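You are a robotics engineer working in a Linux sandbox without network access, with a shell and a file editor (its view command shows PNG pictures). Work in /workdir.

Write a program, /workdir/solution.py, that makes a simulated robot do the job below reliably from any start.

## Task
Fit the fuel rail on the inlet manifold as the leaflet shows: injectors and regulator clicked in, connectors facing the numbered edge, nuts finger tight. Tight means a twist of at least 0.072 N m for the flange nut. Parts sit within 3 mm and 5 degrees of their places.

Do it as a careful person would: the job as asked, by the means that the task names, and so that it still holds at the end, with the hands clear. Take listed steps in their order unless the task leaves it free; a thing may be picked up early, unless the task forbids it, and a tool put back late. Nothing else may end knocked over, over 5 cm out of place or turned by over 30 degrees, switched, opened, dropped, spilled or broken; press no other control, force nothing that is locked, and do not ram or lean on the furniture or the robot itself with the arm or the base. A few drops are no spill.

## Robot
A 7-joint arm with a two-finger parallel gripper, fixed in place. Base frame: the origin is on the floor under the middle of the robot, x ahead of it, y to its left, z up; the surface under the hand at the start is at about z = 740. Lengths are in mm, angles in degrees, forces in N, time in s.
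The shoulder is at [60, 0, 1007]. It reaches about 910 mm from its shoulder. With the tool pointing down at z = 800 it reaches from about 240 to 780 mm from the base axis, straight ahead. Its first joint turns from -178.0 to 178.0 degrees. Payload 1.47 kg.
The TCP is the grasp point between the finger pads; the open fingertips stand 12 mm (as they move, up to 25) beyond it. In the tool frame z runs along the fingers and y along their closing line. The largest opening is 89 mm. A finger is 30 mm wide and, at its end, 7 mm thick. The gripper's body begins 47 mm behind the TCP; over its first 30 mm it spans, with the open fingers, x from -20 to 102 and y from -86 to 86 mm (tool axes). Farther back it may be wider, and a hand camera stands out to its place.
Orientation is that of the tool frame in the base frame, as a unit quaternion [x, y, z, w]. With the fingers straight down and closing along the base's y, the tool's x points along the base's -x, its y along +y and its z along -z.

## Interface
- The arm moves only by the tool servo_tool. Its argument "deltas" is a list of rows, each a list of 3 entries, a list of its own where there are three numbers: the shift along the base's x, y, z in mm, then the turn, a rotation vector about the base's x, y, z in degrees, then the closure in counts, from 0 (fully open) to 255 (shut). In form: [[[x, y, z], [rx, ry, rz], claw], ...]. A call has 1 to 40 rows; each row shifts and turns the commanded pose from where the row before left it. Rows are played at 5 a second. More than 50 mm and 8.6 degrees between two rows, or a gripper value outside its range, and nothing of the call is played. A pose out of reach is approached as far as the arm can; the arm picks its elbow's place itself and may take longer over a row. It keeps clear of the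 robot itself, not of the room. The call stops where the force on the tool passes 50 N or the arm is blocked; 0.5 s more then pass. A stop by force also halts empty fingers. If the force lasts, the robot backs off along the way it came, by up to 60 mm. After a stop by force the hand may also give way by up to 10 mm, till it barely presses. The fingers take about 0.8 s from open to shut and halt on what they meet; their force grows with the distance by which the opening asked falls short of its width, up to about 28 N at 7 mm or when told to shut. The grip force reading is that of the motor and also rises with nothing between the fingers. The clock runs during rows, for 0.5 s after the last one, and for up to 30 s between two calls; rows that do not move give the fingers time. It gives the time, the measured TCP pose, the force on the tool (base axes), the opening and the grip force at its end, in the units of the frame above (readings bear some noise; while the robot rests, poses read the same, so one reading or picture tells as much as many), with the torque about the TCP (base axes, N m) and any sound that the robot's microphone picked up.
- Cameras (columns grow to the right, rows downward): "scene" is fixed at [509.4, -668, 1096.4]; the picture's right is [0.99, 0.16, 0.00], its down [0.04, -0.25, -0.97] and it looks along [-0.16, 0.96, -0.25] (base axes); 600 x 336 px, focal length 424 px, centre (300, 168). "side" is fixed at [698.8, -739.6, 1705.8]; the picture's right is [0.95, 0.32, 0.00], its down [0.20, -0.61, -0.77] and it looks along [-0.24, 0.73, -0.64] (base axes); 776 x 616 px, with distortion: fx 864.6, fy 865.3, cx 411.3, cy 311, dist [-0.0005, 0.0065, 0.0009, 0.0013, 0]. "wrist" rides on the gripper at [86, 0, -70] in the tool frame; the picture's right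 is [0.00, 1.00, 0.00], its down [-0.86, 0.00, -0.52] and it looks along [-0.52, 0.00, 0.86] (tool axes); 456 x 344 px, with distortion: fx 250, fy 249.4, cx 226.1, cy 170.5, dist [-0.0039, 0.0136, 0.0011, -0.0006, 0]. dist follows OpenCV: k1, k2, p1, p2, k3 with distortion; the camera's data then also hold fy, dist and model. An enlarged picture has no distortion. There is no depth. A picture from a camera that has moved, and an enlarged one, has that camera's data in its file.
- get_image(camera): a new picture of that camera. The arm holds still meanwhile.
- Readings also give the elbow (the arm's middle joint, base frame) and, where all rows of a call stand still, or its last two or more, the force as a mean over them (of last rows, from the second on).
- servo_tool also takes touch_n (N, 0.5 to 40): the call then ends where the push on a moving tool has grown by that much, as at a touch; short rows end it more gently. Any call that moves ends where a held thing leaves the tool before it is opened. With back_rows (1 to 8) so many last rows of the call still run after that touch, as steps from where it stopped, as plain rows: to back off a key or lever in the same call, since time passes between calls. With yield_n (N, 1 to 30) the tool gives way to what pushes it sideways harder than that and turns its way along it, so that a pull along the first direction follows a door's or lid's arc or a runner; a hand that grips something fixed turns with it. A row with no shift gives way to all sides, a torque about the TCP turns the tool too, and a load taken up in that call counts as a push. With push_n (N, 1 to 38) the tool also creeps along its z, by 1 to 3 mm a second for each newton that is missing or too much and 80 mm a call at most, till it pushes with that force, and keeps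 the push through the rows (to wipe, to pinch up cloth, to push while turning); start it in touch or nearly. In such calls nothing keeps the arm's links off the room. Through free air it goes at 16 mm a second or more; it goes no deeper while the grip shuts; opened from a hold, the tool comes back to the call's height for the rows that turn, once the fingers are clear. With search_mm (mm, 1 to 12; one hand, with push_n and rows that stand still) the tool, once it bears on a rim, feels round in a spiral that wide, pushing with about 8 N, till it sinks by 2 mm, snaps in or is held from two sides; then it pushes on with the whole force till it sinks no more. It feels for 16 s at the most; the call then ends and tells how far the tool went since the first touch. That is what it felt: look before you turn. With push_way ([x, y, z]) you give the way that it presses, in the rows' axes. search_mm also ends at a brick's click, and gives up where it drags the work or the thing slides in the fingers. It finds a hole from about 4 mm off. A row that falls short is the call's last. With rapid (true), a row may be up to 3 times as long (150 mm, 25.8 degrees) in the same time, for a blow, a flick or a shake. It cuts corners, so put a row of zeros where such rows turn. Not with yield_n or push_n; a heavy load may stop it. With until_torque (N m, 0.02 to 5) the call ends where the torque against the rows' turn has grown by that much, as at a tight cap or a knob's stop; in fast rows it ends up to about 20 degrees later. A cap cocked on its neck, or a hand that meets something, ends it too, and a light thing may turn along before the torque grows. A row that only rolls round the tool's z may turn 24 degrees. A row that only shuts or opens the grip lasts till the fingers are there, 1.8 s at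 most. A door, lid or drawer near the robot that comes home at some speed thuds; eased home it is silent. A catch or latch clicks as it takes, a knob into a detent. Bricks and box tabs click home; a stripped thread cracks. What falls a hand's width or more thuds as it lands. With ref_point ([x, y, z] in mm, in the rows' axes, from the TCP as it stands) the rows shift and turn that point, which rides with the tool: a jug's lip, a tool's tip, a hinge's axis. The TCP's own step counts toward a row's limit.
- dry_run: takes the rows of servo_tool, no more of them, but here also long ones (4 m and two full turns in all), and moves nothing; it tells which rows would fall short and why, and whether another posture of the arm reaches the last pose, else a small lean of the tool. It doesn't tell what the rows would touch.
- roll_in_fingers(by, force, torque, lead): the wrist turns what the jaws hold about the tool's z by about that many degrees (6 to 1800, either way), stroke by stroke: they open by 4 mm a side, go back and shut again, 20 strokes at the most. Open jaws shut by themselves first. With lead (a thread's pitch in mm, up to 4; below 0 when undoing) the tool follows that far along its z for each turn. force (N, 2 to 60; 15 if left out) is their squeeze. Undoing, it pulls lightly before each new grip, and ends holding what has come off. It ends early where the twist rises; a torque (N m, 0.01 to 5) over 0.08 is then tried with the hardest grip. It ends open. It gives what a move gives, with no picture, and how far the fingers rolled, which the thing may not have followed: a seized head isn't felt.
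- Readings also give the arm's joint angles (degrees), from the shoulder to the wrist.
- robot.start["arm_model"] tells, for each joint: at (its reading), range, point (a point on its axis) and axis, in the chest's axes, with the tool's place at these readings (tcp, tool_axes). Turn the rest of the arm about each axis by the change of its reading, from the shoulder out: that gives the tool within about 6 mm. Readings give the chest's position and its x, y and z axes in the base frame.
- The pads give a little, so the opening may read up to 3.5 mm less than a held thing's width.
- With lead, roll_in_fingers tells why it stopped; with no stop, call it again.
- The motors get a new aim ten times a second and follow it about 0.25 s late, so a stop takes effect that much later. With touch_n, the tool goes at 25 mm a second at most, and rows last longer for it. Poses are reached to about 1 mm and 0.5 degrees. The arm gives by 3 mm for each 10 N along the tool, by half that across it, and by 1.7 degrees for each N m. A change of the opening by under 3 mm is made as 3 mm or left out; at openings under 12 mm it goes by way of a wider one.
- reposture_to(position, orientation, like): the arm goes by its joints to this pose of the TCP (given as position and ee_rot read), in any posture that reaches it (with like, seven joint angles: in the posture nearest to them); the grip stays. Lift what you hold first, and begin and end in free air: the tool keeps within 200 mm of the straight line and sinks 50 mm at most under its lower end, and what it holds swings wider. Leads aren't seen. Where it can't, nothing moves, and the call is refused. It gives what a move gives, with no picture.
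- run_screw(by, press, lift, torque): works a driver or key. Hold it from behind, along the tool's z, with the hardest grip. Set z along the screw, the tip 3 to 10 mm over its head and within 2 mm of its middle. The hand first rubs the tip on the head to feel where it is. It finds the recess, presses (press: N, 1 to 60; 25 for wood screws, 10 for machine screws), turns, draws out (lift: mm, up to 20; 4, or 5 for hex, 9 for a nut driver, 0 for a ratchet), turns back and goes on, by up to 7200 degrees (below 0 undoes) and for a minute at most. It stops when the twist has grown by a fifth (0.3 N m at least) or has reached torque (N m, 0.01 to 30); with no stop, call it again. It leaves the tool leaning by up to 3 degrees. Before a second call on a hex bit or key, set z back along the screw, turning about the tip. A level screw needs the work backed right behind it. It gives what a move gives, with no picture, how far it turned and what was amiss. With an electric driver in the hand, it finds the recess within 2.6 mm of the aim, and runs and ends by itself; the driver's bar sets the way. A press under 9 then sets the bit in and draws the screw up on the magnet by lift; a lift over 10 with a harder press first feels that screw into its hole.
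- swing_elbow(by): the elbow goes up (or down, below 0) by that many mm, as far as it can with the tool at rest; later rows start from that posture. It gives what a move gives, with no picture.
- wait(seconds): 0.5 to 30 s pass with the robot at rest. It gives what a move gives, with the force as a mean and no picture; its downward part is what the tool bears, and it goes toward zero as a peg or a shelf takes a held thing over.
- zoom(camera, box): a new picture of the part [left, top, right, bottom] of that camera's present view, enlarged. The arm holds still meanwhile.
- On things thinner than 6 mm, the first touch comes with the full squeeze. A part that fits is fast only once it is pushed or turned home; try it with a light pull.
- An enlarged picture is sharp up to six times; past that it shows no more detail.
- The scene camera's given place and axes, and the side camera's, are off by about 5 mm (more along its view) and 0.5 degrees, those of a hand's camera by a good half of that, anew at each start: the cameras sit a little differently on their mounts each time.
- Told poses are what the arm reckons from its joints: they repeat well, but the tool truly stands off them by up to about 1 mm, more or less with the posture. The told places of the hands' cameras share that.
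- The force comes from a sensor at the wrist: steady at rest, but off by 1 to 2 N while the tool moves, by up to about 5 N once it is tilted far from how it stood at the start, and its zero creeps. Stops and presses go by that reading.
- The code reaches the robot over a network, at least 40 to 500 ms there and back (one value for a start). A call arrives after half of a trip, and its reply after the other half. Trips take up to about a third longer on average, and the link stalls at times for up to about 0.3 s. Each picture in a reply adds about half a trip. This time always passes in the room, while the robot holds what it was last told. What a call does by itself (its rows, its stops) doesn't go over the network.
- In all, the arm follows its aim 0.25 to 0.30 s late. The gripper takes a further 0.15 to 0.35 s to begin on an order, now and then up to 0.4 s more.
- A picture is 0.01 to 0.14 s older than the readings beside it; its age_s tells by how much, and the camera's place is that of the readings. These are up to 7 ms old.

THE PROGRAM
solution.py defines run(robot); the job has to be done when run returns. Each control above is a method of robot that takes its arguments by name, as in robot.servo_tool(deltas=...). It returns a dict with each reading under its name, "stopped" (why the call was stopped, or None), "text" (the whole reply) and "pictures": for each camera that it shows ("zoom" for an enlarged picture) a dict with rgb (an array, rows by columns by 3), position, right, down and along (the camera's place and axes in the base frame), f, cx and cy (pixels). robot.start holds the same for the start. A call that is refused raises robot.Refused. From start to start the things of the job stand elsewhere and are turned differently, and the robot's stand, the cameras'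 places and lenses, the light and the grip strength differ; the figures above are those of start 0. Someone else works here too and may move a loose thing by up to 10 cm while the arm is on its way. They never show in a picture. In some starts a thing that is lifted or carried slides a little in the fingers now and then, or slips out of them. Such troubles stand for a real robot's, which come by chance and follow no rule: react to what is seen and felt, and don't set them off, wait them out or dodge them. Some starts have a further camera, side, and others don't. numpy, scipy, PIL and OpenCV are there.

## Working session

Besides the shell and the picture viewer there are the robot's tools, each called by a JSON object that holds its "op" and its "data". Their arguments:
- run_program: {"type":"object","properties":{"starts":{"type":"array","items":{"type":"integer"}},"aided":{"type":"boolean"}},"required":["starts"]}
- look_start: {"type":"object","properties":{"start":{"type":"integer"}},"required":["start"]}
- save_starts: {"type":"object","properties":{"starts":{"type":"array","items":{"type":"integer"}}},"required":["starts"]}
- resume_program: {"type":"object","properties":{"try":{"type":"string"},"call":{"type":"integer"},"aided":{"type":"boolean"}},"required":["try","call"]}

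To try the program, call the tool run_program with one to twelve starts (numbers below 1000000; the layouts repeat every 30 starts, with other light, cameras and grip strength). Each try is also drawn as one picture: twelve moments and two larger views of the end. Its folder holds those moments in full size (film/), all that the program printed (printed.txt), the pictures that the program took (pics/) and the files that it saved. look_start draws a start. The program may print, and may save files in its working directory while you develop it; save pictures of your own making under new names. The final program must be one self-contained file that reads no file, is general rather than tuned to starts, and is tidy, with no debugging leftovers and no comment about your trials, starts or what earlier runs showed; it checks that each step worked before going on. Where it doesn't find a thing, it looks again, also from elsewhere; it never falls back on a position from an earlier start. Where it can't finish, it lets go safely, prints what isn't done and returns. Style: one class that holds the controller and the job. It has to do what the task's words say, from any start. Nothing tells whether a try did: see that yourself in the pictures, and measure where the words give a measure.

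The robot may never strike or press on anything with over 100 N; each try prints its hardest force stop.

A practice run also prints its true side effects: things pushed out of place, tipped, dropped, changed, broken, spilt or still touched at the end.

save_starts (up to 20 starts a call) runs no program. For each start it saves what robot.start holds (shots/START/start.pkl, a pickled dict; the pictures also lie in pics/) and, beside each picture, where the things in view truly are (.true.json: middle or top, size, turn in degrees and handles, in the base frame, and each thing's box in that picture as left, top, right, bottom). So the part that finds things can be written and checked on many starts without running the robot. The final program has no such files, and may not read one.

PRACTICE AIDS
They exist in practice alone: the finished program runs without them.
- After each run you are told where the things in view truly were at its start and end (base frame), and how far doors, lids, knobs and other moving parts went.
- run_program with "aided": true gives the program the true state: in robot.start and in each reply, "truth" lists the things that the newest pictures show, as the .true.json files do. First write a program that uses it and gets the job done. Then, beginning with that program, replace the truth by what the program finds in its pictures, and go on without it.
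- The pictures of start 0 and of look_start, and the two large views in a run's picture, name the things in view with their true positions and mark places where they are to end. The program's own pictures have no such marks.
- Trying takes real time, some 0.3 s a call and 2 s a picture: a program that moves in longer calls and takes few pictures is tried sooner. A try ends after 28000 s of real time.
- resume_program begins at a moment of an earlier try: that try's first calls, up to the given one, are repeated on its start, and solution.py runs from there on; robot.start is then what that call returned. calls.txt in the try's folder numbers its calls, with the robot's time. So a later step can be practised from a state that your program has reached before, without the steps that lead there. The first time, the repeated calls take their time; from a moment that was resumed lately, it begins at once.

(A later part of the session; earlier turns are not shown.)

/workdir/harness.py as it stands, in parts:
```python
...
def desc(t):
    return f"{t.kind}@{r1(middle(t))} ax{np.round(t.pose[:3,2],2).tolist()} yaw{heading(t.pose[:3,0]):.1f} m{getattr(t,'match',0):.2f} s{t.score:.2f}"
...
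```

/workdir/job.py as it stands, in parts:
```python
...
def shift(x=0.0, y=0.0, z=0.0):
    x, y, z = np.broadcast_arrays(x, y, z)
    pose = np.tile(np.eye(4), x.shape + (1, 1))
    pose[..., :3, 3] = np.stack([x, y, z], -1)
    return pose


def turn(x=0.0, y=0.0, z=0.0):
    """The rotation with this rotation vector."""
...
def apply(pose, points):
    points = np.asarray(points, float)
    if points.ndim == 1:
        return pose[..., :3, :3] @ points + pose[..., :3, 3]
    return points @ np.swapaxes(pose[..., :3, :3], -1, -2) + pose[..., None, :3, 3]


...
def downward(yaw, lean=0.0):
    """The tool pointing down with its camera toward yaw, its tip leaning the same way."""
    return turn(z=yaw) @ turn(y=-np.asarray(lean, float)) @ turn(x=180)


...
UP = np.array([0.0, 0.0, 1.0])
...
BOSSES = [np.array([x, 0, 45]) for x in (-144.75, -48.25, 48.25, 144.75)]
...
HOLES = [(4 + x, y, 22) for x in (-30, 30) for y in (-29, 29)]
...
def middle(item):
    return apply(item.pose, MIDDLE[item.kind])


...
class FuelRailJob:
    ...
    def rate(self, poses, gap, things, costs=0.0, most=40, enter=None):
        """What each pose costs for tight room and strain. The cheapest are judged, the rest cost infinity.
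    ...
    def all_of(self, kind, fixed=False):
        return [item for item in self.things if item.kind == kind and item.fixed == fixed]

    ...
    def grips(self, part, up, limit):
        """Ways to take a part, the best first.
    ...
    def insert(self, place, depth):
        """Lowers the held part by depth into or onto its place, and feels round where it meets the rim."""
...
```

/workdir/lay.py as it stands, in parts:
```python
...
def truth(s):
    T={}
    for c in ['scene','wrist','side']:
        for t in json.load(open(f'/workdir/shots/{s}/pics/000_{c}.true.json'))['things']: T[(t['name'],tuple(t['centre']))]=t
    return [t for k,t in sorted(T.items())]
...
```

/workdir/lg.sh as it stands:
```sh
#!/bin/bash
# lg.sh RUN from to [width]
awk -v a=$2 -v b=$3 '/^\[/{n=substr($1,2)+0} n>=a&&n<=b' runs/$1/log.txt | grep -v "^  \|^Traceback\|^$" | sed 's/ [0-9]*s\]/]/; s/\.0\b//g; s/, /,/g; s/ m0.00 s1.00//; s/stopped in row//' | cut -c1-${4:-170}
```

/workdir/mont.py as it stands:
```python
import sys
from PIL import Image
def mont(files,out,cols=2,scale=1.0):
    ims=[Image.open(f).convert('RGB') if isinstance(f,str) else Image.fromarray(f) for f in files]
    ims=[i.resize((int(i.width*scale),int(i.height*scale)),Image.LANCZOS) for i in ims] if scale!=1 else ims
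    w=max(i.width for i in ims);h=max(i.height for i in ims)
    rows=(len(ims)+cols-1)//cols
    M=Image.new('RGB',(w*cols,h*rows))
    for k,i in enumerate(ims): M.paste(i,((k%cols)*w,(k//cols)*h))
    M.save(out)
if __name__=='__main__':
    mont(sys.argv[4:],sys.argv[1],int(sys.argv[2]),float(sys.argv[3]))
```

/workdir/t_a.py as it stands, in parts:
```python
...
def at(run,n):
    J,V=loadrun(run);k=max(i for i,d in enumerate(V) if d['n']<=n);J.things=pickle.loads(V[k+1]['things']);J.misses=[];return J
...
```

{"op": "run_program", "data": {"starts": [79,80,81,82,83,84,85,86,87,88,89,68], "aided": true}}

```text
start 79: the program ran to its end; ended at 1535 s after 770 calls; force stops 0; side effects: none; picture: runs/027_start79/film.png
truly, at the start (base frame, mm): fuel rail middle [396.0, 230.0, 762.0], turned 145.0 degrees; rail spacer middle [625.0, 23.0, 750.0], turned 154.0 degrees; rail spacer middle [628.0, 148.0, 750.0], turned -146.0 degrees; fuel injector middle [77.0, 523.0, 750.0], turned -90.0 degrees; fuel injector middle [91.0, 665.0, 750.0], turned 118.0 degrees; fuel injector middle [109.0, 430.0, 750.0], turned -65.0 degrees; fuel injector middle [228.0, 503.0, 750.0], turned 65.0 degrees; pressure regulator middle [739.0, 311.0, 761.0], turned -44.0 degrees; flange nut middle [658.0, 214.0, 745.0], turned -103.0 degrees; flange nut middle [606.0, 406.0, 745.0], turned -69.0 degrees; injector block middle [193.0, 587.0, 751.0], turned -19.0 degrees
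truly, at the end (base frame, mm): fuel rail middle [545.0, 170.0, 767.0], turned -43.0 degrees; rail spacer middle [530.0, 323.0, 843.0], turned -174.0 degrees; rail spacer middle [395.0, 459.0, 843.0], turned -115.0 degrees; fuel injector middle [468.0, 329.0, 806.0], turned -45.0 degrees; fuel injector middle [400.0, 397.0, 806.0], turned -46.0 degrees; fuel injector middle [332.0, 465.0, 806.0], turned -45.0 degrees; fuel injector middle [535.0, 261.0, 806.0], turned -45.0 degrees; pressure regulator middle [739.0, 311.0, 761.0], turned -44.0 degrees; flange nut middle [658.0, 214.0, 745.0], turned -103.0 degrees; flange nut middle [606.0, 406.0, 745.0], turned -69.0 degrees; regulator block middle [762.0, 241.0, 751.0], turned -70.0 degrees
346 rail slipped.; 391 arm fell short.; 437 rail slipped.; 474 rail is not where it was seen.; 514 rail slipped.; 552 rail is not where it was seen.; 589 no rail can be taken.; 628 no rail can be taken.; 663 no rail can be taken.; 698 no rail can be taken.; 731 no rail can be taken.; 765 no rail can be taken.; 770 Not fitted: rail, nut 1, nut 2, regulator.; real 1694 calls 770 pics 215 cpu 303

start 80: the program ran to its end; ended at 1829 s after 603 calls; force stops 0; side effects: none; picture: runs/027_start80/film.png
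truly, at the start (base frame, mm): fuel rail middle [504.0, 189.0, 762.0], turned -46.0 degrees; rail spacer middle [660.0, -67.0, 750.0], turned -164.0 degrees; rail spacer middle [793.0, 141.0, 750.0], turned 146.0 degrees; fuel injector middle [171.0, 582.0, 750.0], turned 112.0 degrees; fuel injector middle [204.0, 359.0, 750.0], turned -25.0 degrees; fuel injector middle [329.0, 494.0, 754.0], turned 163.0 degrees; fuel injector middle [167.0, 426.0, 750.0], turned -26.0 degrees; pressure regulator middle [839.0, 19.0, 761.0], turned -46.0 degrees; flange nut middle [730.0, -130.0, 745.0], turned -108.0 degrees; flange nut middle [635.0, -17.0, 745.0], turned -171.0 degrees
truly, at the end (base frame, mm): fuel rail middle [511.0, 319.0, 850.0], turned -45.0 degrees; rail spacer middle [464.0, 388.0, 843.0], turned -100.0 degrees; rail spacer middle [600.0, 252.0, 843.0], turned -98.0 degrees; fuel injector middle [403.0, 394.0, 806.0], turned -44.0 degrees; fuel injector middle [470.0, 326.0, 806.0], turned -45.0 degrees; fuel injector middle [606.0, 190.0, 806.0], turned -45.0 degrees; fuel injector middle [538.0, 258.0, 806.0], turned -43.0 degrees; pressure regulator middle [629.0, 179.0, 892.0], turned 140.0 degrees; flange nut middle [465.0, 388.0, 864.0], turned -64.0 degrees; flange nut middle [600.0, 252.0, 864.0], turned -159.0 degrees; regulator block middle [741.0, 81.0, 751.0], turned -38.0 degrees
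159 injector is not where it was seen.; 283 injector did not go into its place.; 603 All parts are fitted.; real 1941 calls 603 pics 126 cpu 254

start 81: the program ran to its end; ended at 1154 s after 501 calls; force stops 0; side effects: injector on the floor; picture: runs/027_start81/film.png
truly, at the start (base frame, mm): fuel rail middle [513.0, -15.0, 762.0], turned -91.0 degrees; rail spacer middle [423.0, -88.0, 750.0], turned 3.0 degrees; rail spacer middle [725.0, -240.0, 750.0], turned 158.0 degrees; fuel injector middle [360.0, 99.0, 750.0], turned -121.0 degrees; fuel injector middle [519.0, 398.0, 750.0], turned 11.0 degrees; fuel injector middle [550.0, 320.0, 750.0], turned -10.0 degrees; fuel injector middle [566.0, 269.0, 750.0], turned -50.0 degrees; pressure regulator middle [402.0, -456.0, 761.0], turned -35.0 degrees; flange nut middle [585.0, -487.0, 745.0], turned -156.0 degrees; flange nut middle [573.0, -297.0, 745.0], turned 57.0 degrees; injector block middle [453.0, 295.0, 751.0], turned -78.0 degrees
truly, at the end (base frame, mm): fuel rail middle [513.0, -15.0, 762.0], turned -91.0 degrees; rail spacer middle [423.0, -88.0, 750.0], turned 3.0 degrees; rail spacer middle [725.0, -240.0, 750.0], turned 158.0 degrees; fuel injector middle [563.0, -2.0, 806.0], turned -90.0 degrees; fuel injector middle [563.0, 94.0, 806.0], turned -88.0 degrees; fuel injector middle [563.0, -98.0, 806.0], turned -89.0 degrees; fuel injector middle [-61.0, 822.0, 10.0], turned -63.0 degrees; pressure regulator middle [402.0, -456.0, 761.0], turned -35.0 degrees; flange nut middle [585.0, -487.0, 745.0], turned -156.0 degrees; flange nut middle [573.0, -297.0, 745.0], turned 57.0 degrees; injector block middle [453.0, 294.0, 751.0], turned -78.0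 degrees
206 injector slipped.; 230 no injector can be taken.; 255 no injector can be taken.; 281 no injector can be taken.; 307 holes of injector block are not in sight.; 336 no injector can be taken.; 359 no injector can be taken.; 384 no injector can be taken.; 409 no injector can be taken.; 438 no injector can be taken.; 467 holes of injector block are not in sight.; 496 no injector can be taken.; 501 Not fitted: injector 4, spacer 1, spacer 2, ; real 1176 calls 501 pics 147 cpu 191

start 82: the program ran to its end; ended at 1576 s after 556 calls; force stops 0; side effects: none; picture: runs/027_start82/film.png
truly, at the start (base frame, mm): fuel rail middle [491.0, -36.0, 762.0], turned -90.0 degrees; rail spacer middle [553.0, -63.0, 750.0], turned -176.0 degrees; rail spacer middle [766.0, -288.0, 750.0], turned -124.0 degrees; fuel injector middle [578.0, 127.0, 753.0], turned -180.0 degrees; fuel injector middle [717.0, 213.0, 750.0], turned 11.0 degrees; fuel injector middle [712.0, 292.0, 750.0], turned -165.0 degrees; fuel injector middle [437.0, 94.0, 750.0], turned 34.0 degrees; pressure regulator middle [648.0, -453.0, 761.0], turned 0.0 degrees; flange nut middle [541.0, -231.0, 745.0], turned -178.0 degrees; flange nut middle [575.0, -250.0, 745.0], turned -155.0 degrees
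truly, at the end (base frame, mm): fuel rail middle [637.0, -36.0, 850.0], turned -90.0 degrees; rail spacer middle [652.0, 46.0, 843.0], turned -176.0 degrees; rail spacer middle [652.0, -146.0, 843.0], turned 26.0 degrees; fuel injector middle [613.0, -2.0, 806.0], turned -90.0 degrees; fuel injector middle [613.0, -98.0, 806.0], turned -91.0 degrees; fuel injector middle [613.0, 94.0, 806.0], turned -91.0 degrees; fuel injector middle [613.0, -194.0, 806.0], turned -91.0 degrees; pressure regulator middle [622.0, -218.0, 892.0], turned -111.0 degrees; flange nut middle [653.0, 46.0, 864.0], turned -176.0 degrees; flange nut middle [653.0, -146.0, 864.0], turned -158.0 degrees
101 injector did not go into its place.; 556 All parts are fitted.; real 1852 calls 556 pics 112 cpu 234

start 83: the program ran to its end; ended at 1354 s after 474 calls; force stops 0; side effects: none; picture: runs/027_start83/film.png
truly, at the start (base frame, mm): fuel rail middle [282.0, 213.0, 762.0], turned -48.0 degrees; rail spacer middle [719.0, 50.0, 750.0], turned 125.0 degrees; rail spacer middle [544.0, 0.0, 750.0], turned -70.0 degrees; fuel injector middle [310.0, 573.0, 753.0], turned 101.0 degrees; fuel injector middle [299.0, 369.0, 750.0], turned 21.0 degrees; fuel injector middle [105.0, 424.0, 750.0], turned 133.0 degrees; fuel injector middle [128.0, 685.0, 750.0], turned 134.0 degrees; pressure regulator middle [527.0, 82.0, 764.0], turned -151.0 degrees; flange nut middle [677.0, -53.0, 745.0], turned 141.0 degrees; flange nut middle [606.0, 46.0, 745.0], turned -108.0 degrees; fuel rail leaflet middle [559.0, 572.0, 873.0], turned -35.0 degrees; injector block middle [149.0, 559.0, 751.0], turned -45.0 degrees
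truly, at the end (base frame, mm): fuel rail middle [405.0, 354.0, 850.0], turned -45.0 degrees; rail spacer middle [358.0, 423.0, 843.0], turned -175.0 degrees; rail spacer middle [494.0, 287.0, 843.0], turned -38.0 degrees; fuel injector middle [432.0, 293.0, 806.0], turned -44.0 degrees; fuel injector middle [364.0, 361.0, 806.0], turned -44.0 degrees; fuel injector middle [296.0, 429.0, 806.0], turned -45.0 degrees; fuel injector middle [500.0, 225.0, 806.0], turned -44.0 degrees; pressure regulator middle [522.0, 214.0, 892.0], turned -169.0 degrees; flange nut middle [359.0, 423.0, 864.0], turned 175.0 degrees; flange nut middle [494.0, 288.0, 864.0], turned -101.0 degrees; regulator block middle [693.0, 155.0, 751.0], turned -45.0 degrees; fuel rail leaflet middle [559.0, 572.0, 873.0], turned -35.0 degrees
474 All parts are fitted.; real 1500 calls 474 pics 95 cpu 163

start 84: the program ran to its end; ended at 3678 s after 1034 calls; force stops 0; side effects: none; picture: runs/027_start84/film.png
truly, at the start (base frame, mm): fuel rail middle [388.0, 409.0, 762.0], turned -90.0 degrees; rail spacer middle [329.0, 260.0, 750.0], turned 95.0 degrees; rail spacer middle [515.0, -74.0, 750.0], turned 149.0 degrees; fuel injector middle [624.0, 624.0, 750.0], turned -110.0 degrees; fuel injector middle [464.0, 371.0, 750.0], turned 25.0 degrees; fuel injector middle [467.0, 495.0, 750.0], turned -176.0 degrees; fuel injector middle [449.0, 569.0, 750.0], turned 146.0 degrees; pressure regulator middle [374.0, 15.0, 761.0], turned -4.0 degrees; flange nut middle [705.0, 5.0, 745.0], turned 84.0 degrees; flange nut middle [481.0, -17.0, 745.0], turned -33.0 degrees
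truly, at the end (base frame, mm): fuel rail middle [388.0, 409.0, 762.0], turned -90.0 degrees; rail spacer middle [329.0, 260.0, 750.0], turned 95.0 degrees; rail spacer middle [515.0, -74.0, 750.0], turned 149.0 degrees; fuel injector middle [624.0, 624.0, 750.0], turned -110.0 degrees; fuel injector middle [624.0, -172.0, 750.0], turned -30.0 degrees; fuel injector middle [489.0, -187.0, 750.0], turned -59.0 degrees; fuel injector middle [391.0, -108.0, 750.0], turned -60.0 degrees; pressure regulator middle [374.0, 15.0, 761.0], turned -4.0 degrees; flange nut middle [705.0, 5.0, 745.0], turned 84.0 degrees; flange nut middle [481.0, -17.0, 745.0], turned -33.0 degrees; regulator block middle [600.0, 20.0, 751.0], turned -90.0 degrees
105 injector does not come to lie where it can b; 192 injector does not come to lie where it can b; 277 injector does not come to lie where it can b; 364 injector does not come to lie where it can b; 450 injector does not come to lie where it can b; 507 injector is not where it was seen.; 595 injector does not come to lie where it can b; 680 injector does not come to lie where it can b; 766 injector does not come to lie where it can b; 854 injector does not come to lie where it can b; 944 injector does not come to lie where it can b; 1028 injector does not come to lie where it can b; 1034 Not fitted: injector 1, injector 2, injector; real 4077 calls 1034 pics 209 cpu 1700

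start 85: the program ran to its end; ended at 1683 s after 590 calls; force stops 0; side effects: none; picture: runs/027_start85/film.png
truly, at the start (base frame, mm): fuel rail middle [318.0, -78.0, 762.0], turned -87.0 degrees; rail spacer middle [412.0, -560.0, 750.0], turned 81.0 degrees; rail spacer middle [392.0, -381.0, 750.0], turned -122.0 degrees; fuel injector middle [451.0, 193.0, 750.0], turned -107.0 degrees; fuel injector middle [569.0, 64.0, 750.0], turned 84.0 degrees; fuel injector middle [592.0, 120.0, 750.0], turned -54.0 degrees; fuel injector middle [510.0, 240.0, 750.0], turned 142.0 degrees; pressure regulator middle [644.0, -420.0, 761.0], turned -87.0 degrees; flange nut middle [364.0, -489.0, 745.0], turned 60.0 degrees; flange nut middle [522.0, -641.0, 745.0], turned -41.0 degrees; injector block middle [462.0, 118.0, 751.0], turned -82.0 degrees; fuel rail leaflet middle [782.0, -114.0, 873.0], turned -88.0 degrees
truly, at the end (base frame, mm): fuel rail middle [486.0, -186.0, 850.0], turned -90.0 degrees; rail spacer middle [503.0, -103.0, 843.0], turned 165.0 degrees; rail spacer middle [504.0, -296.0, 843.0], turned -122.0 degrees; fuel injector middle [463.0, -248.0, 806.0], turned -90.0 degrees; fuel injector middle [463.0, -344.0, 806.0], turned -90.0 degrees; fuel injector middle [463.0, -152.0, 806.0], turned -89.0 degrees; fuel injector middle [463.0, -56.0, 806.0], turned -90.0 degrees; pressure regulator middle [471.0, -368.0, 892.0], turned 43.0 degrees; flange nut middle [503.0, -104.0, 864.0], turned 100.0 degrees; flange nut middle [503.0, -296.0, 864.0], turned -142.0 degrees; regulator block middle [550.0, -530.0, 751.0], turned -90.0 degrees
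52 injector slipped.; 319 spacer slipped.; 590 All parts are fitted.; real 1520 calls 590 pics 124 cpu 158

start 86: the program ran to its end; ended at 2196 s after 818 calls; force stops 0; side effects: none; picture: runs/027_start86/film.png
truly, at the start (base frame, mm): fuel rail middle [372.0, 251.0, 762.0], turned -45.0 degrees; rail spacer middle [550.0, 193.0, 750.0], turned 146.0 degrees; rail spacer middle [626.0, 99.0, 750.0], turned -67.0 degrees; fuel injector middle [147.0, 590.0, 750.0], turned -18.0 degrees; fuel injector middle [294.0, 443.0, 752.0], turned -174.0 degrees; fuel injector middle [184.0, 338.0, 750.0], turned -137.0 degrees; fuel injector middle [222.0, 712.0, 750.0], turned -123.0 degrees; pressure regulator middle [579.0, -21.0, 761.0], turned -168.0 degrees; flange nut middle [420.0, 276.0, 745.0], turned 65.0 degrees; flange nut middle [744.0, -35.0, 745.0], turned 129.0 degrees
truly, at the end (base frame, mm): fuel rail middle [476.0, 354.0, 850.0], turned -45.0 degrees; rail spacer middle [429.0, 423.0, 843.0], turned 146.0 degrees; rail spacer middle [565.0, 287.0, 843.0], turned -170.0 degrees; fuel injector middle [571.0, 226.0, 806.0], turned -46.0 degrees; fuel injector middle [435.0, 361.0, 806.0], turned -46.0 degrees; fuel injector middle [367.0, 429.0, 806.0], turned -45.0 degrees; fuel injector middle [503.0, 293.0, 806.0], turned -45.0 degrees; pressure regulator middle [594.0, 215.0, 892.0], turned -59.0 degrees; flange nut middle [429.0, 423.0, 864.0], turned 165.0 degrees; flange nut middle [565.0, 288.0, 864.0], turned 139.0 degrees; regulator block middle [764.0, 155.0, 751.0], turned -45.0 degrees
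180 injector did not go into its place.; 375 spacer slipped.; 442 fingers met something beside part.; 488 fingers met something beside part.; 557 spacer slipped.; 605 spacer is not where it was seen.; 818 All parts are fitted.; real 2447 calls 818 pics 189 cpu 522

start 87: the program ran to its end; ended at 1272 s after 454 calls; force stops 0; side effects: none; picture: runs/027_start87/film.png
truly, at the start (base frame, mm): fuel rail middle [310.0, -86.0, 762.0], turned -84.0 degrees; rail spacer middle [412.0, -185.0, 750.0], turned 37.0 degrees; rail spacer middle [408.0, -258.0, 750.0], turned 59.0 degrees; fuel injector middle [346.0, 278.0, 750.0], turned -19.0 degrees; fuel injector middle [347.0, 40.0, 750.0], turned -105.0 degrees; fuel injector middle [410.0, 159.0, 751.0], turned 113.0 degrees; fuel injector middle [306.0, 340.0, 750.0], turned 125.0 degrees; pressure regulator middle [452.0, -336.0, 761.0], turned -61.0 degrees; flange nut middle [535.0, -476.0, 745.0], turned -52.0 degrees; flange nut middle [358.0, -522.0, 745.0], turned -129.0 degrees; regulator block middle [550.0, -380.0, 751.0], turned -90.0 degrees
truly, at the end (base frame, mm): fuel rail middle [487.0, -36.0, 850.0], turned -90.0 degrees; rail spacer middle [502.0, -146.0, 843.0], turned 38.0 degrees; rail spacer middle [502.0, 46.0, 843.0], turned 62.0 degrees; fuel injector middle [463.0, -98.0, 806.0], turned -90.0 degrees; fuel injector middle [463.0, -194.0, 806.0], turned -89.0 degrees; fuel injector middle [463.0, -2.0, 806.0], turned -91.0 degrees; fuel injector middle [463.0, 94.0, 806.0], turned -90.0 degrees; pressure regulator middle [472.0, -218.0, 892.0], turned 72.0 degrees; flange nut middle [503.0, -146.0, 864.0], turned -51.0 degrees; flange nut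 middle [503.0, 46.0, 864.0], turned -110.0 degrees; regulator block middle [550.0, -380.0, 751.0], turned -90.0 degrees
454 All parts are fitted.; real 1446 calls 454 pics 94 cpu 157

start 88: the program ran to its end; ended at 2663 s after 1270 calls; force stops 0; side effects: none; picture: runs/027_start88/film.png
truly, at the start (base frame, mm): fuel rail middle [259.0, 254.0, 762.0], turned -39.0 degrees; rail spacer middle [806.0, 61.0, 750.0], turned 45.0 degrees; rail spacer middle [676.0, 374.0, 750.0], turned 106.0 degrees; fuel injector middle [60.0, 665.0, 750.0], turned 156.0 degrees; fuel injector middle [200.0, 766.0, 750.0], turned -162.0 degrees; fuel injector middle [91.0, 593.0, 750.0], turned -84.0 degrees; fuel injector middle [214.0, 446.0, 751.0], turned -160.0 degrees; pressure regulator middle [536.0, 29.0, 761.0], turned -13.0 degrees; flange nut middle [585.0, -22.0, 745.0], turned -173.0 degrees; flange nut middle [619.0, 42.0, 745.0], turned 128.0 degrees; regulator block middle [693.0, 155.0, 751.0], turned -45.0 degrees
truly, at the end (base frame, mm): fuel rail middle [259.0, 254.0, 762.0], turned -39.0 degrees; rail spacer middle [806.0, 61.0, 750.0], turned 45.0 degrees; rail spacer middle [676.0, 374.0, 750.0], turned 106.0 degrees; fuel injector middle [632.0, -124.0, 750.0], turned -115.0 degrees; fuel injector middle [364.0, 361.0, 806.0], turned -44.0 degrees; fuel injector middle [296.0, 429.0, 806.0], turned -45.0 degrees; fuel injector middle [187.0, 718.0, 783.0], turned -135.0 degrees; pressure regulator middle [536.0, 29.0, 761.0], turned -13.0 degrees; flange nut middle [585.0, -22.0, 745.0], turned -173.0 degrees; flange nut middle [619.0, 42.0, 745.0], turned 128.0 degrees; regulator block middle [693.0, 155.0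, 751.0], turned -45.0 degrees
47 injector slipped.; 97 injector cannot be taken where it stands.; 133 injector cannot be taken where it stands.; 172 injector cannot be taken where it stands.; 210 injector cannot be taken where it stands.; 245 injector slipped.; 286 injector cannot be taken where it stands.; 327 injector cannot be taken where it stands.; 364 injector cannot be taken where it stands.; 403 injector cannot be taken where it stands.; 441 injector cannot be taken where it stands.; 549 injector cannot be taken where it stands.; 590 injector cannot be taken where it stands.; 631 injector cannot be taken where it stands.; 672 injector cannot be taken where it stands.; 712 injector cannot be taken where it stands.; 826 injector cannot be taken where it stands.; 859 injector cannot be taken where it stands.; 893 injector cannot be taken where it stands.; 929 injector cannot be taken where it stands.; 962 injector cannot be taken where it stands.; 1027 injector slipped.; 1062 injector cannot be taken where it stands.; 1095 injector cannot be taken where it stands.; 1128 injector cannot be taken where it stands.; 1161 injector cannot be taken where it stands.; 1194 injector cannot be taken where it stands.; 1264 injector slipped.; 1270 Not fitted: injector 3, injector 4, spacer 1; real 2836 calls 1270 pics 416 cpu 751

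start 89: the program ran to its end; ended at 3002 s after 1144 calls; force stops 0; side effects: none; picture: runs/027_start89/film.png
truly, at the start (base frame, mm): fuel rail middle [440.0, 75.0, 762.0], turned -46.0 degrees; rail spacer middle [509.0, 156.0, 750.0], turned -94.0 degrees; rail spacer middle [660.0, -137.0, 750.0], turned -54.0 degrees; fuel injector middle [111.0, 549.0, 750.0], turned -157.0 degrees; fuel injector middle [402.0, 213.0, 750.0], turned 33.0 degrees; fuel injector middle [289.0, 561.0, 750.0], turned 149.0 degrees; fuel injector middle [190.0, 368.0, 750.0], turned -15.0 degrees; pressure regulator middle [791.0, 1.0, 761.0], turned 41.0 degrees; flange nut middle [392.0, 285.0, 745.0], turned 162.0 degrees; flange nut middle [617.0, -94.0, 745.0], turned -172.0 degrees; injector block middle [219.0, 488.0, 751.0], turned -45.0 degrees
truly, at the end (base frame, mm): fuel rail middle [475.0, 283.0, 850.0], turned -45.0 degrees; rail spacer middle [565.0, 217.0, 843.0], turned 56.0 degrees; rail spacer middle [429.0, 352.0, 843.0], turned 7.0 degrees; fuel injector middle [435.0, 291.0, 806.0], turned -45.0 degrees; fuel injector middle [367.0, 358.0, 806.0], turned -45.0 degrees; fuel injector middle [571.0, 155.0, 806.0], turned -45.0 degrees; fuel injector middle [503.0, 223.0, 806.0], turned -44.0 degrees; pressure regulator middle [791.0, 1.0, 761.0], turned 41.0 degrees; flange nut middle [392.0, 285.0, 745.0], turned 162.0 degrees; flange nut middle [429.0, 353.0, 864.0], turned -144.0 degrees; injector block middle [219.0, 486.0, 751.0], turned -44.0 degrees; fuel rail leaflet middle [679.0, 384.0, 873.0], turned -43.0 degrees
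399 no nut can be taken.; 447 no nut can be taken.; 508 no nut can be taken.; 567 no nut can be taken.; 634 no nut can be taken.; 707 no nut can be taken.; 775 no nut can be taken.; 841 no place to look from.; 910 no nut can be taken.; 984 no nut can be taken.; 1059 no nut can be taken.; 1138 no nut can be taken.; 1144 Not fitted: nut 2, regulator.; real 3014 calls 1144 pics 353 cpu 944

start 68: the program ran to its end; ended at 1547 s after 570 calls; force stops 0; side effects: none; picture: runs/027_start68/film.png
truly, at the start (base frame, mm): fuel rail middle [441.0, -186.0, 762.0], turned -90.0 degrees; rail spacer middle [519.0, -101.0, 750.0], turned 152.0 degrees; rail spacer middle [701.0, -408.0, 750.0], turned -61.0 degrees; fuel injector middle [668.0, 119.0, 750.0], turned -49.0 degrees; fuel injector middle [506.0, -26.0, 750.0], turned -3.0 degrees; fuel injector middle [348.0, -15.0, 750.0], turned 144.0 degrees; fuel injector middle [685.0, 200.0, 750.0], turned 47.0 degrees; pressure regulator middle [499.0, -625.0, 761.0], turned 121.0 degrees; flange nut middle [545.0, -491.0, 745.0], turned 64.0 degrees; flange nut middle [379.0, -364.0, 745.0], turned -172.0 degrees; injector block middle [550.0, 140.0, 751.0], turned -90.0 degrees
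truly, at the end (base frame, mm): fuel rail middle [587.0, -186.0, 850.0], turned -90.0 degrees; rail spacer middle [602.0, -104.0, 843.0], turned -24.0 degrees; rail spacer middle [603.0, -297.0, 843.0], turned 119.0 degrees; fuel injector middle [563.0, -152.0, 806.0], turned -89.0 degrees; fuel injector middle [563.0, -344.0, 806.0], turned -90.0 degrees; fuel injector middle [563.0, -56.0, 806.0], turned -90.0 degrees; fuel injector middle [563.0, -248.0, 806.0], turned -89.0 degrees; pressure regulator middle [572.0, -368.0, 892.0], turned -115.0 degrees; flange nut middle [603.0, -104.0, 864.0], turned 57.0 degrees; flange nut middle [603.0, -296.0, 864.0], turned 173.0 degrees
298 rail slipped.; 340 rail slipped.; 462 nut slipped.; 570 All parts are fitted.; real 1477 calls 570 pics 132 cpu 154
```

```bash
cd /workdir; ./lg.sh 027_start84 0 110 150; echo; ./lg.sh 027_start88 0 135 150;  ./lg.sh 027_start88 205 250 150
```

```text
[3] find_manifold manifold@[566.3,351.8,806.8] ax[0,-0,1] yaw-90 m0.64 s0.81
[17] calibrate ([0.3,-0.7,0.5],[-0.13,0.15,-0.06],[521.3,350.5,739.9],-89.9)
[33] survey inj2(40) reg1 rai3 reg3 inj1 inj0 inj0 inj1 nut3 nut3 spa3 spa3(2) spa64(28) spa346(31)
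[33] >> fit_injector [-144.8,0,45]
[35] find_ring [0.2,-0.9,0]
[42] examine True injector@[455.4,564.2,750.5] ax[0.55,0.83,-0] yaw-33.7 m0.89 s0.91 T[-0.1,0.6,-1.3] y146 t90
[42]   plan 54.5 True
[48] take injector gap 37.7 w 37.4 cost 7.9 z [-0.09,-0.09,-0.99] err [-0.1,-0,-0.2]
[54] put_down [-0.6,0.7,2.4]
[59] examine True injector@[457,368.2,750.5] ax[0.42,-0.91,-0] yaw24.5 m0.85 s0.88 T[0.1,-0.4,-0.1] y25 t90
[59]   plan 57.6 True
[67] take injector gap 21.1 w 21 cost 11.8 z [-0.04,-0.02,-1] err [0.1,-0.4,-0.2]
[73] put_down [0.8,0.3,0.1]
[78] examine True injector@[475.1,495.5,750.4] ax[-0.06,1,-0] yaw-176.4 m0.84 s0.90 T[-0.5,-0.1,0.3] y-176 t90
[78]   plan 65.5 True
[83] take injector gap 66.8 w 67 cost 17.5 z [0.12,0.01,-0.99] err [0.5,0.4,0.5]
[89] put_down [0.5,-0.3,0.2]
[94] examine True injector@[447.4,-162,750.5] ax[-0.01,1,0] yaw-179.7 m0.00 s0.92 T[-0.8,0,0.2] y-179 t90
[94]   plan 86.7 True
[100] take injector gap 37.7 w 37.4 cost 7 z [-0,0.5,-0.87] err [0.3,-0,0.5]
[105] put_down [-0.1,-0.3,-0.7]
[105] Trying again: the injector does not come to lie where it can be taken.

[3] find_manifold manifold@[439.1,365,806.8] ax[0,-0,1] yaw-45.1 m0.47 s0.74
[15] calibrate ([-1.7,2,3.6],[0.03,0.01,-0.25],[403.8,332.9,740],-45)
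[30] survey inj2 reg1 rai3 reg1 inj1 inj1 inj2 inj2 nut2 spa0 nut1(3) spa3(14) spa634(30) spa135(34)
[30] >> fit_injector [-144.8,0,45]
[33] find_ring [0.5,-1.1,0]
[41] examine True injector@[221.5,444.5,752.3] ax[0.13,0.99,0.09] yaw-162.8 m0.78 s0.90 T[-0.1,0.4,0.1] y-160 t84
[41]   plan 19.8 False
[46] take injector gap 37.2 w 37.4 cost 16.9 z [0.04,-0.68,-0.73] err [0,-0.8,0.6]
[47]    !  4: the held thing left the tool; the commande None [] [210.9,456.5,816.6] F [0.1,-0.1,0.3] gap 26
[47] Trying again: the injector slipped.
[68] survey inj2 reg1 rai3 reg1 inj1 inj2 inj1 inj1 spa2 nut2 nut1(3) spa1(7) spa450(12) spa635(27) spa572(30)
[68] >> fit_injector [-144.8,0,45]
[70] find_ring [0.9,-0.7,0]
[77] examine True injector@[208.6,767.7,750.5] ax[-0.3,0.95,-0] yaw17.7 m0.83 s0.87 T[-1.6,0.5,-2.6] y-162 t90
[82] examine True injector@[196.7,431.2,760.3] ax[-0.59,0.65,0.48] yaw-138.2 m0.75 s0.93 T[-0.3,0,0.4] y-138 t62
[82]   plan 9.8 False
[87] take injector gap 21.2 w 21 cost 3 z [0.34,-0.37,-0.87] err [-0.4,0.3,0.1]
[90]   ins [-0.3  0.3  0.3] [0.1 0.2 0.2] [0.2,-0.5,0.9]
[97] standing injector@[192.7,712.1,782.9] ax[0,-0,1] yaw-134.5 m0.00 s0.87 T[-0.2,0.5,0.1] y-135 t0
[97]   off [-109.7  277.5  -23. ] 89.5
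[97] Trying again: the injector cannot be taken where it stands.
[115] survey inj2 reg1 rai3 reg4 inj1 inj1 inj2 spa1 nut2 spa1 nut3 spa448(21) spa398(23) spa354(31) spa351(34)
[115] >> fit_injector [-144.8,0,45]
[117] find_ring [0.6,-0.7,0]
[124] standing injector@[192.9,712.1,782.9] ax[0,-0,1] yaw-134.6 m0.00 s0.90 T[-0.5,0.5,0.1] y-135 t0
[128] examine True injector@[208.7,767.6,750.5] ax[-0.3,0.95,-0] yaw-162.4 m0.85 s0.86 T[-1.4,0.7,0.1] y-162 t90
[133] standing injector@[192.9,712,782.9] ax[0,-0,1] yaw-134.2 m0.00 s0.87 T[-0.4,0.7,0.1] y-135 t0
[133]   off [-109.3  277.4  -23. ] 89.2
[133] Trying again: the injector cannot be taken where it stands.
[205] examine True injector@[208.4,767.6,750.5] ax[-0.3,0.95,0] yaw-162.7 m0.86 s0.89 T[-1.1,0.7,0.2] y-162 t90
[210] standing injector@[193,711.8,782.9] ax[0,-0,1] yaw-134.2 m0.00 s0.87 T[-0.5,0.8,0.1] y-135 t0
[210]   off [-109.5  277.1  -23. ] 89.2
[210] Trying again: the injector cannot be taken where it stands.
[229] survey inj2 reg1 rai3 reg2 inj2 inj1 inj2 spa0 nut1 nut1(2) spa4(5) spa448(19) spa399(23) spa437(24) spa263(28) spa359(33) spa455(34) spa192(34)
[229] >> fit_injector [-144.8,0,45]
[231] find_ring [0.8,-0.9,0]
[238] examine True injector@[90.7,601,750.5] ax[-1,-0.1,-0] yaw-84.5 m0.79 s0.87 T[-0.4,-0.4,0.3] y-84 t90
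[238]   plan 55.2 True
[243] take injector gap 37.2 w 37.4 cost 7 z [-0.12,0,-0.99] err [0.6,-0.1,0.3]
[245]    !  6: the held thing left the tool; the commande None [] [109.2,486.8,813.9] F [0.1,-0.8,0.4] gap 0
[245] Trying again: the injector slipped.
```

```bash
cd /workdir; ./lg.sh 027_start81 180 232 150; echo; ./lg.sh 027_start79 325 592 150; echo;  ./lg.sh 027_start89 370 450 150
```

```text
[183] examine True injector@[561.2,275.2,750.5] ax[-0.77,-0.63,0] yaw-50.8 m0.77 s0.91 T[-0,-0.4,0.3] y-50 t90
[183]   plan 51.8 True
[189] take injector gap 37.6 w 37.4 cost 5.9 z [-0.01,0.01,-1] err [-0.2,1.2,-0.6]
[194] put_down [0.1,0.2,0]
[199] examine True injector@[470.5,462.4,750.5] ax[-0.86,0.51,0] yaw-120.4 m0.00 s0.90 T[0.3,0.2,0.4] y-120 t90
[199]   plan 14.8 False
[204] take injector gap 37.6 w 37.4 cost 13.7 z [0.74,-0.41,-0.53] err [0.1,0.6,-0.1]
[206]    !  5: the held thing left the tool; the commande None [] [457.3,443.7,856.5] F [-0.7,0.2,1.5] gap 18
[206] Trying again: the injector slipped.
[207]    !  thud [] [457.6,443.6,856.6] F [-0.5,0.1,1.8] gap 0
[226] survey inj1 reg1 rai2 reg0 nut2 nut3 spa1 spa0(2) nut845(22) spa643(26) spa84(28)
[226] >> fit_injector [144.8,0,45]
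[228] find_ring [-0.2,0.4,0]
[230] Trying again: no injector can be taken.

[325]   ins [ 0.4  0.4 17.8] [-0.2  0.2  0. ] [0.6,-0.1,-3.4]
[326]   ins [-0.3  0.   0. ] [ 0.2 -0.2  0. ] [1.9,1,2.7]
[327]   press False [ 0.1  0.1 -0.1] [0. 0. 0.] [-1.4,-1.7,11.1] [-0.19,0.17,0.02]
[339]   rail 0.78 [[0.3,-0.5,-2.8],[-0,-0.8,-1]]
[345] take rail gap 23.9 w 22 cost 2.5 z [-0.06,-0.07,-1] err [-0,0.6,0.3]
[346]    !  4: the held thing left the tool; the commande None [] [440.5,368.7,902.3] F [1,0.3,0] gap 0
[346] Trying again: the rail slipped.
[367] survey inj2 reg2 rai29 reg1 nut2 nut147(17) spa76(22) spa53(24) spa129(26)
[367] >> fit_rail
[378]   rail 0.09 [[-5,-9.7,17],[-14.6,-16.8,-5.8]]
[383] examine True rail@[415.6,308.6,761.6] ax[0,0,1] yaw134.5 m0.80 s0.61 T[-24.1,24.7,-6.6] y-45 t178
[383]   plan 6.8 False
[389] take rail gap 23.2 w 22 cost 5.8 z [0,-0,-1] err [0.1,-0.1,0.5]
[391] Trying again: the arm fell short.
[397] put_down [0.7,0.8,-0.2]
[416] survey inj2 reg2 rai28 reg0 nut3 spa71(14) nut2(16) nut248(21) spa65(22) spa71(25)
[416] >> fit_rail
[425]   rail 0 [[0,0,8],[0,0,8]]
[430] examine True rail@[542.1,126.8,761.6] ax[0,0,1] yaw134.4 m0.81 s0.65 T[-20.6,21.5,-6.6] y-46 t178
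[430]   plan 4.2 False
[435] take rail gap 22.9 w 22 cost 3.2 z [0,-0,-1] err [-0.9,0.8,-0.3]
[437]    !  4: the held thing left the tool; the commande None [] [530.4,138.4,914.5] F [0.8,0.4,0.2] gap 0
[437] Trying again: the rail slipped.
[456] survey inj2 reg2 rai28 reg1 nut1 spa267(16) spa127(19) nut707(20) spa294(24) nut751(29) spa304(31)
[456] >> fit_rail
[465]   rail 0 [[0,0,8],[0,0,8]]
[474] examine False rail@[543.1,127.7,762] ax[-0,0,1] yaw134.2 m0.81 s0.63 T[-19.5,20.5,-7] y-46 t178
[474] Trying again: the rail is not where it was seen.
[494] survey inj2 reg2 rai30(26) reg1 nut1(1) spa128(18) spa268(23) spa272(30) spa265(32) spa296(33) nut246(33) nut2(34)
[494] >> fit_rail
[503]   rail 0 [[0,0,8],[0,0,8]]
[508] examine True rail@[546.6,124.2,761.6] ax[0,0,1] yaw134.1 m0.81 s0.67 T[-23.1,24,-6.6] y-46 t178
[508]   plan 4.1 False
[513] take rail gap 22.9 w 22 cost 3.1 z [0,-0,-1] err [0.5,0.4,0.5]
[514]    !  4: the held thing left the tool; the commande None [] [536.9,135.7,820.3] F [0.8,0.1,-0.1] gap 0
[514] Trying again: the rail slipped.
[535] survey inj2 reg2 rai3 reg0 nut1 spa128(18) spa268(24) nut103(26) spa273(27) spa129(29) spa268(34) spa82(34) spa55(34)
[535] >> fit_rail
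[547]   rail 0.05 [[-6.3,-6.6,27.3],[-4.7,-4.8,21.4]]
[552] examine False rail@[545.4,172.9,751] ax[-0.69,-0.73,-0] yaw-43.2 m0.77 s0.78 T[-0.4,-2.9,-0.1] y-43 t90
[552] Trying again: the rail is not where it was seen.
[572] survey inj2 reg2 rai3(26) reg1 nut2 spa128(21) spa268(24) spa129(30) nut271(30) spa290(31) spa274(31) nut332(33) spa130(33) spa577(34)
[572] >> fit_rail
[583]   rail 0.06 [[-6.4,-6.7,27.4],[-4.7,-4.8,21.5]]
[589] examine False rail@[545.2,172.7,751] ax[-0.69,-0.73,-0] yaw-43.3 m0.74 s0.75 T[-0.2,-2.7,-0.1] y-43 t90
[589] Trying again: no rail can be taken.

[376]   nut 0.01 0.89 [ 0.4 -0.4  1.4]
[376] >> fit_nut [96.5,32.2,133.5]
[381]   nut 0.9 0.23 [-4.  -1.7 -4.6]
[383] find_ring [-0.1,0,0]
[388] examine True nut@[392.7,285,745] ax[0,0,1] yaw0 T[-0.7,0,0] y162 t0
[393] examine False spacer@[88,314.4,750] ax[0,0,1] yaw0 T[341,37.6,93] y7 t0
[399] examine False nut@[644.5,219.9,745] ax[0,0,1] yaw0 T[-252.5,65.1,0] y162 t0
[399] Trying again: no nut can be taken.
[419] survey inj1 reg2 reg1 nut1 spa350(34) nut228(34) nut246(34)
[419] >> fit_nut [96.5,32.2,133.5]
[424]   nut 0.88 0.02 [3.7 0.7 4.5]
[426] find_ring [-0.3,-0.1,0]
[431] examine False nut@[148,251.4,745] ax[0,0,1] yaw0 T[244,33.6,0] y162 t0
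[437] examine False nut@[169,236.4,745] ax[0,0,1] yaw0 T[223,48.6,0] y162 t0
[442] examine True nut@[392.5,284.9,745] ax[0,0,1] yaw0 T[-0.5,0.1,0] y162 t0
[447] examine False spacer@[79,339.9,750] ax[0,0,1] yaw0 T[350,12.1,93] y7 t0
[447] Trying again: no nut can be taken.
```

```bash
cd /workdir; cat > /tmp/s.py <<'EOF'
import sys;sys.path.insert(0,'/workdir')
from t_a import *
J=at('027_start89',388);p=min(J.all_of('nut'),key=lambda t:t.doubt);p.moves=0
print(desc(p) if 0 else '',np.round(apply(inv(J.manifold.pose),middle(p)),1),len(J.grips(p,UP,180)),len(J.grips(p,UP,61)),[t.kind for t in J.things], norm((middle(p)-J.shoulder)[:2]))
for run in('027_start84','027_start88'):
    J=at(run,35);b,=J.all_of('injector block');H=apply(b.pose,HOLES);print(run,np.round(norm((H-J.shoulder)[:,:2],axis=1)),np.round([norm((apply(J.manifold.pose,x)-J.shoulder)[:2]) for x in BOSSES]))
    P=np.concatenate([shift(*h-12.6*UP)@turn(z=np.arange(0,360,15)) for h in H])
    for kw in({},dict(enter='straight')):print(np.round(J.rate(P@shift(z=47)@downward(90),35,J.things,most=100,**kw).reshape(4,-1).min(1),1))
import lay
for s in range(30):
    T=lay.truth(s);T=T['things'] if isinstance(T,dict) else T
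EOF
python3 /tmp/s.py; cat lay.py | head -20; cat t_see.py | head -40
```

```text
 [-74.5 -41.9   5.1] 0 0 ['manifold', 'leaflet', 'injector block', 'regulator block', 'regulator', 'nut', 'spacer', 'nut', 'injector', 'injector', 'injector', 'injector', 'spacer', 'spacer', 'rail', 'nut'] 437.9303264284518
027_start84 [781. 831. 815. 863.] [677. 610. 551. 505.]
[inf inf inf inf]
[inf inf inf inf]
027_start88 [643. 686. 687. 727.] [498. 480. 482. 502.]
[1.5 1.6 1.5 inf]
[1.5 1.6 1.5 inf]
import json,pickle,numpy as np
def truth(s):
    T={}
    for c in ['scene','wrist','side']:
        for t in json.load(open(f'/workdir/shots/{s}/pics/000_{c}.true.json'))['things']: T[(t['name'],tuple(t['centre']))]=t
    return [t for k,t in sorted(T.items())]
def start(s): return pickle.load(open(f'/workdir/shots/{s}/start.pkl','rb'))
import pickle,sys,time,numpy as np,cv2
from job import *
from mont import mont
def undist(p):
    if 'dist' not in p: return p
    K=np.array([[p['f'],0,p['cx']],[0,p['fy'],p['cy']],[0,0,1]]);K2=K.copy();K2[1,1]=p['f']
    q=dict(p);q['rgb']=cv2.undistort(p['rgb'],K,np.array(p['dist']),None,K2);return q
def toolof(p):
    T=np.eye(4);T[:3,:3]=p['R'];T[:3,3]=p['tcp'];return T
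def draw(view,things,k=1):
    im=cv2.resize(view.rgb,None,fx=k,fy=k,interpolation=cv2.INTER_CUBIC); im=np.clip(255*(im/255.)**.75,0,255).astype(np.uint8)
    for t in things:
        for s in SHAPES[t.kind]:
            P=apply(t.pose,s.corners)
            if apply(inv(view.pose),P)[:,2].min()<10: continue
            uv=(project(view,P)+.5)*k-.5
            cv2.polylines(im,[cv2.convexHull(np.int32(uv*8))],True,(255,0,255) if t.kind=='nut' else (255,255,0),1,cv2.LINE_AA,3)
    return im
NAMES={'injector':'fuel injector','rail':'fuel rail','regulator':'pressure regulator','nut':'flange nut','spacer':'rail spacer','leaflet':'fuel rail leaflet'}
def terr(t,T):
    c=apply(t.pose,(CORNERS[t.kind].min(0)+CORNERS[t.kind].max(0))/2)
    L=[x for x in T if x['name']==NAMES.get(t.kind,t.kind)]
    return min([norm(c[:2]-x['centre'][:2]) for x in L],default=-1)
if __name__=='__main__':
  ims=[]
  for s in eval(sys.argv[1]):
    S=pickle.load(open(f'runs/009_start{s}/shots.pkl','rb'))[::2]
    T=sum([p['truth']['things'] if isinstance(p['truth'],dict) else p['truth'] for p in S],[])
    J=FuelRailJob(None);J.table=table_colour([p['rgb'] for p in S])
    V=[J.develop(undist(p),toolof(p),p['gap']) for p in S]
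    c=S[1]['tcp'];J.outline_bench(V,c)
    print('start',s)
    for kind in LOOKS:
        t0=time.time();F=J.search(kind,V,c,700)
        print('  ',kind,f'{time.time()-t0:.1f}s',[(round(t.match,2),round(t.score,2),round(float(terr(t,T))))+((round(float(t.shade),2),) if kind in ('nut','spacer') else ()) for t in F])
        F=F[:LOOKS[kind].count]
        if kind=='manifold': F[0].fixed=True
        if kind!='spacer': J.things+=F
    ims+=[draw(v,J.things) for v in V[::-1]]
  mont(ims,'v/a.png',3,1.2)
```

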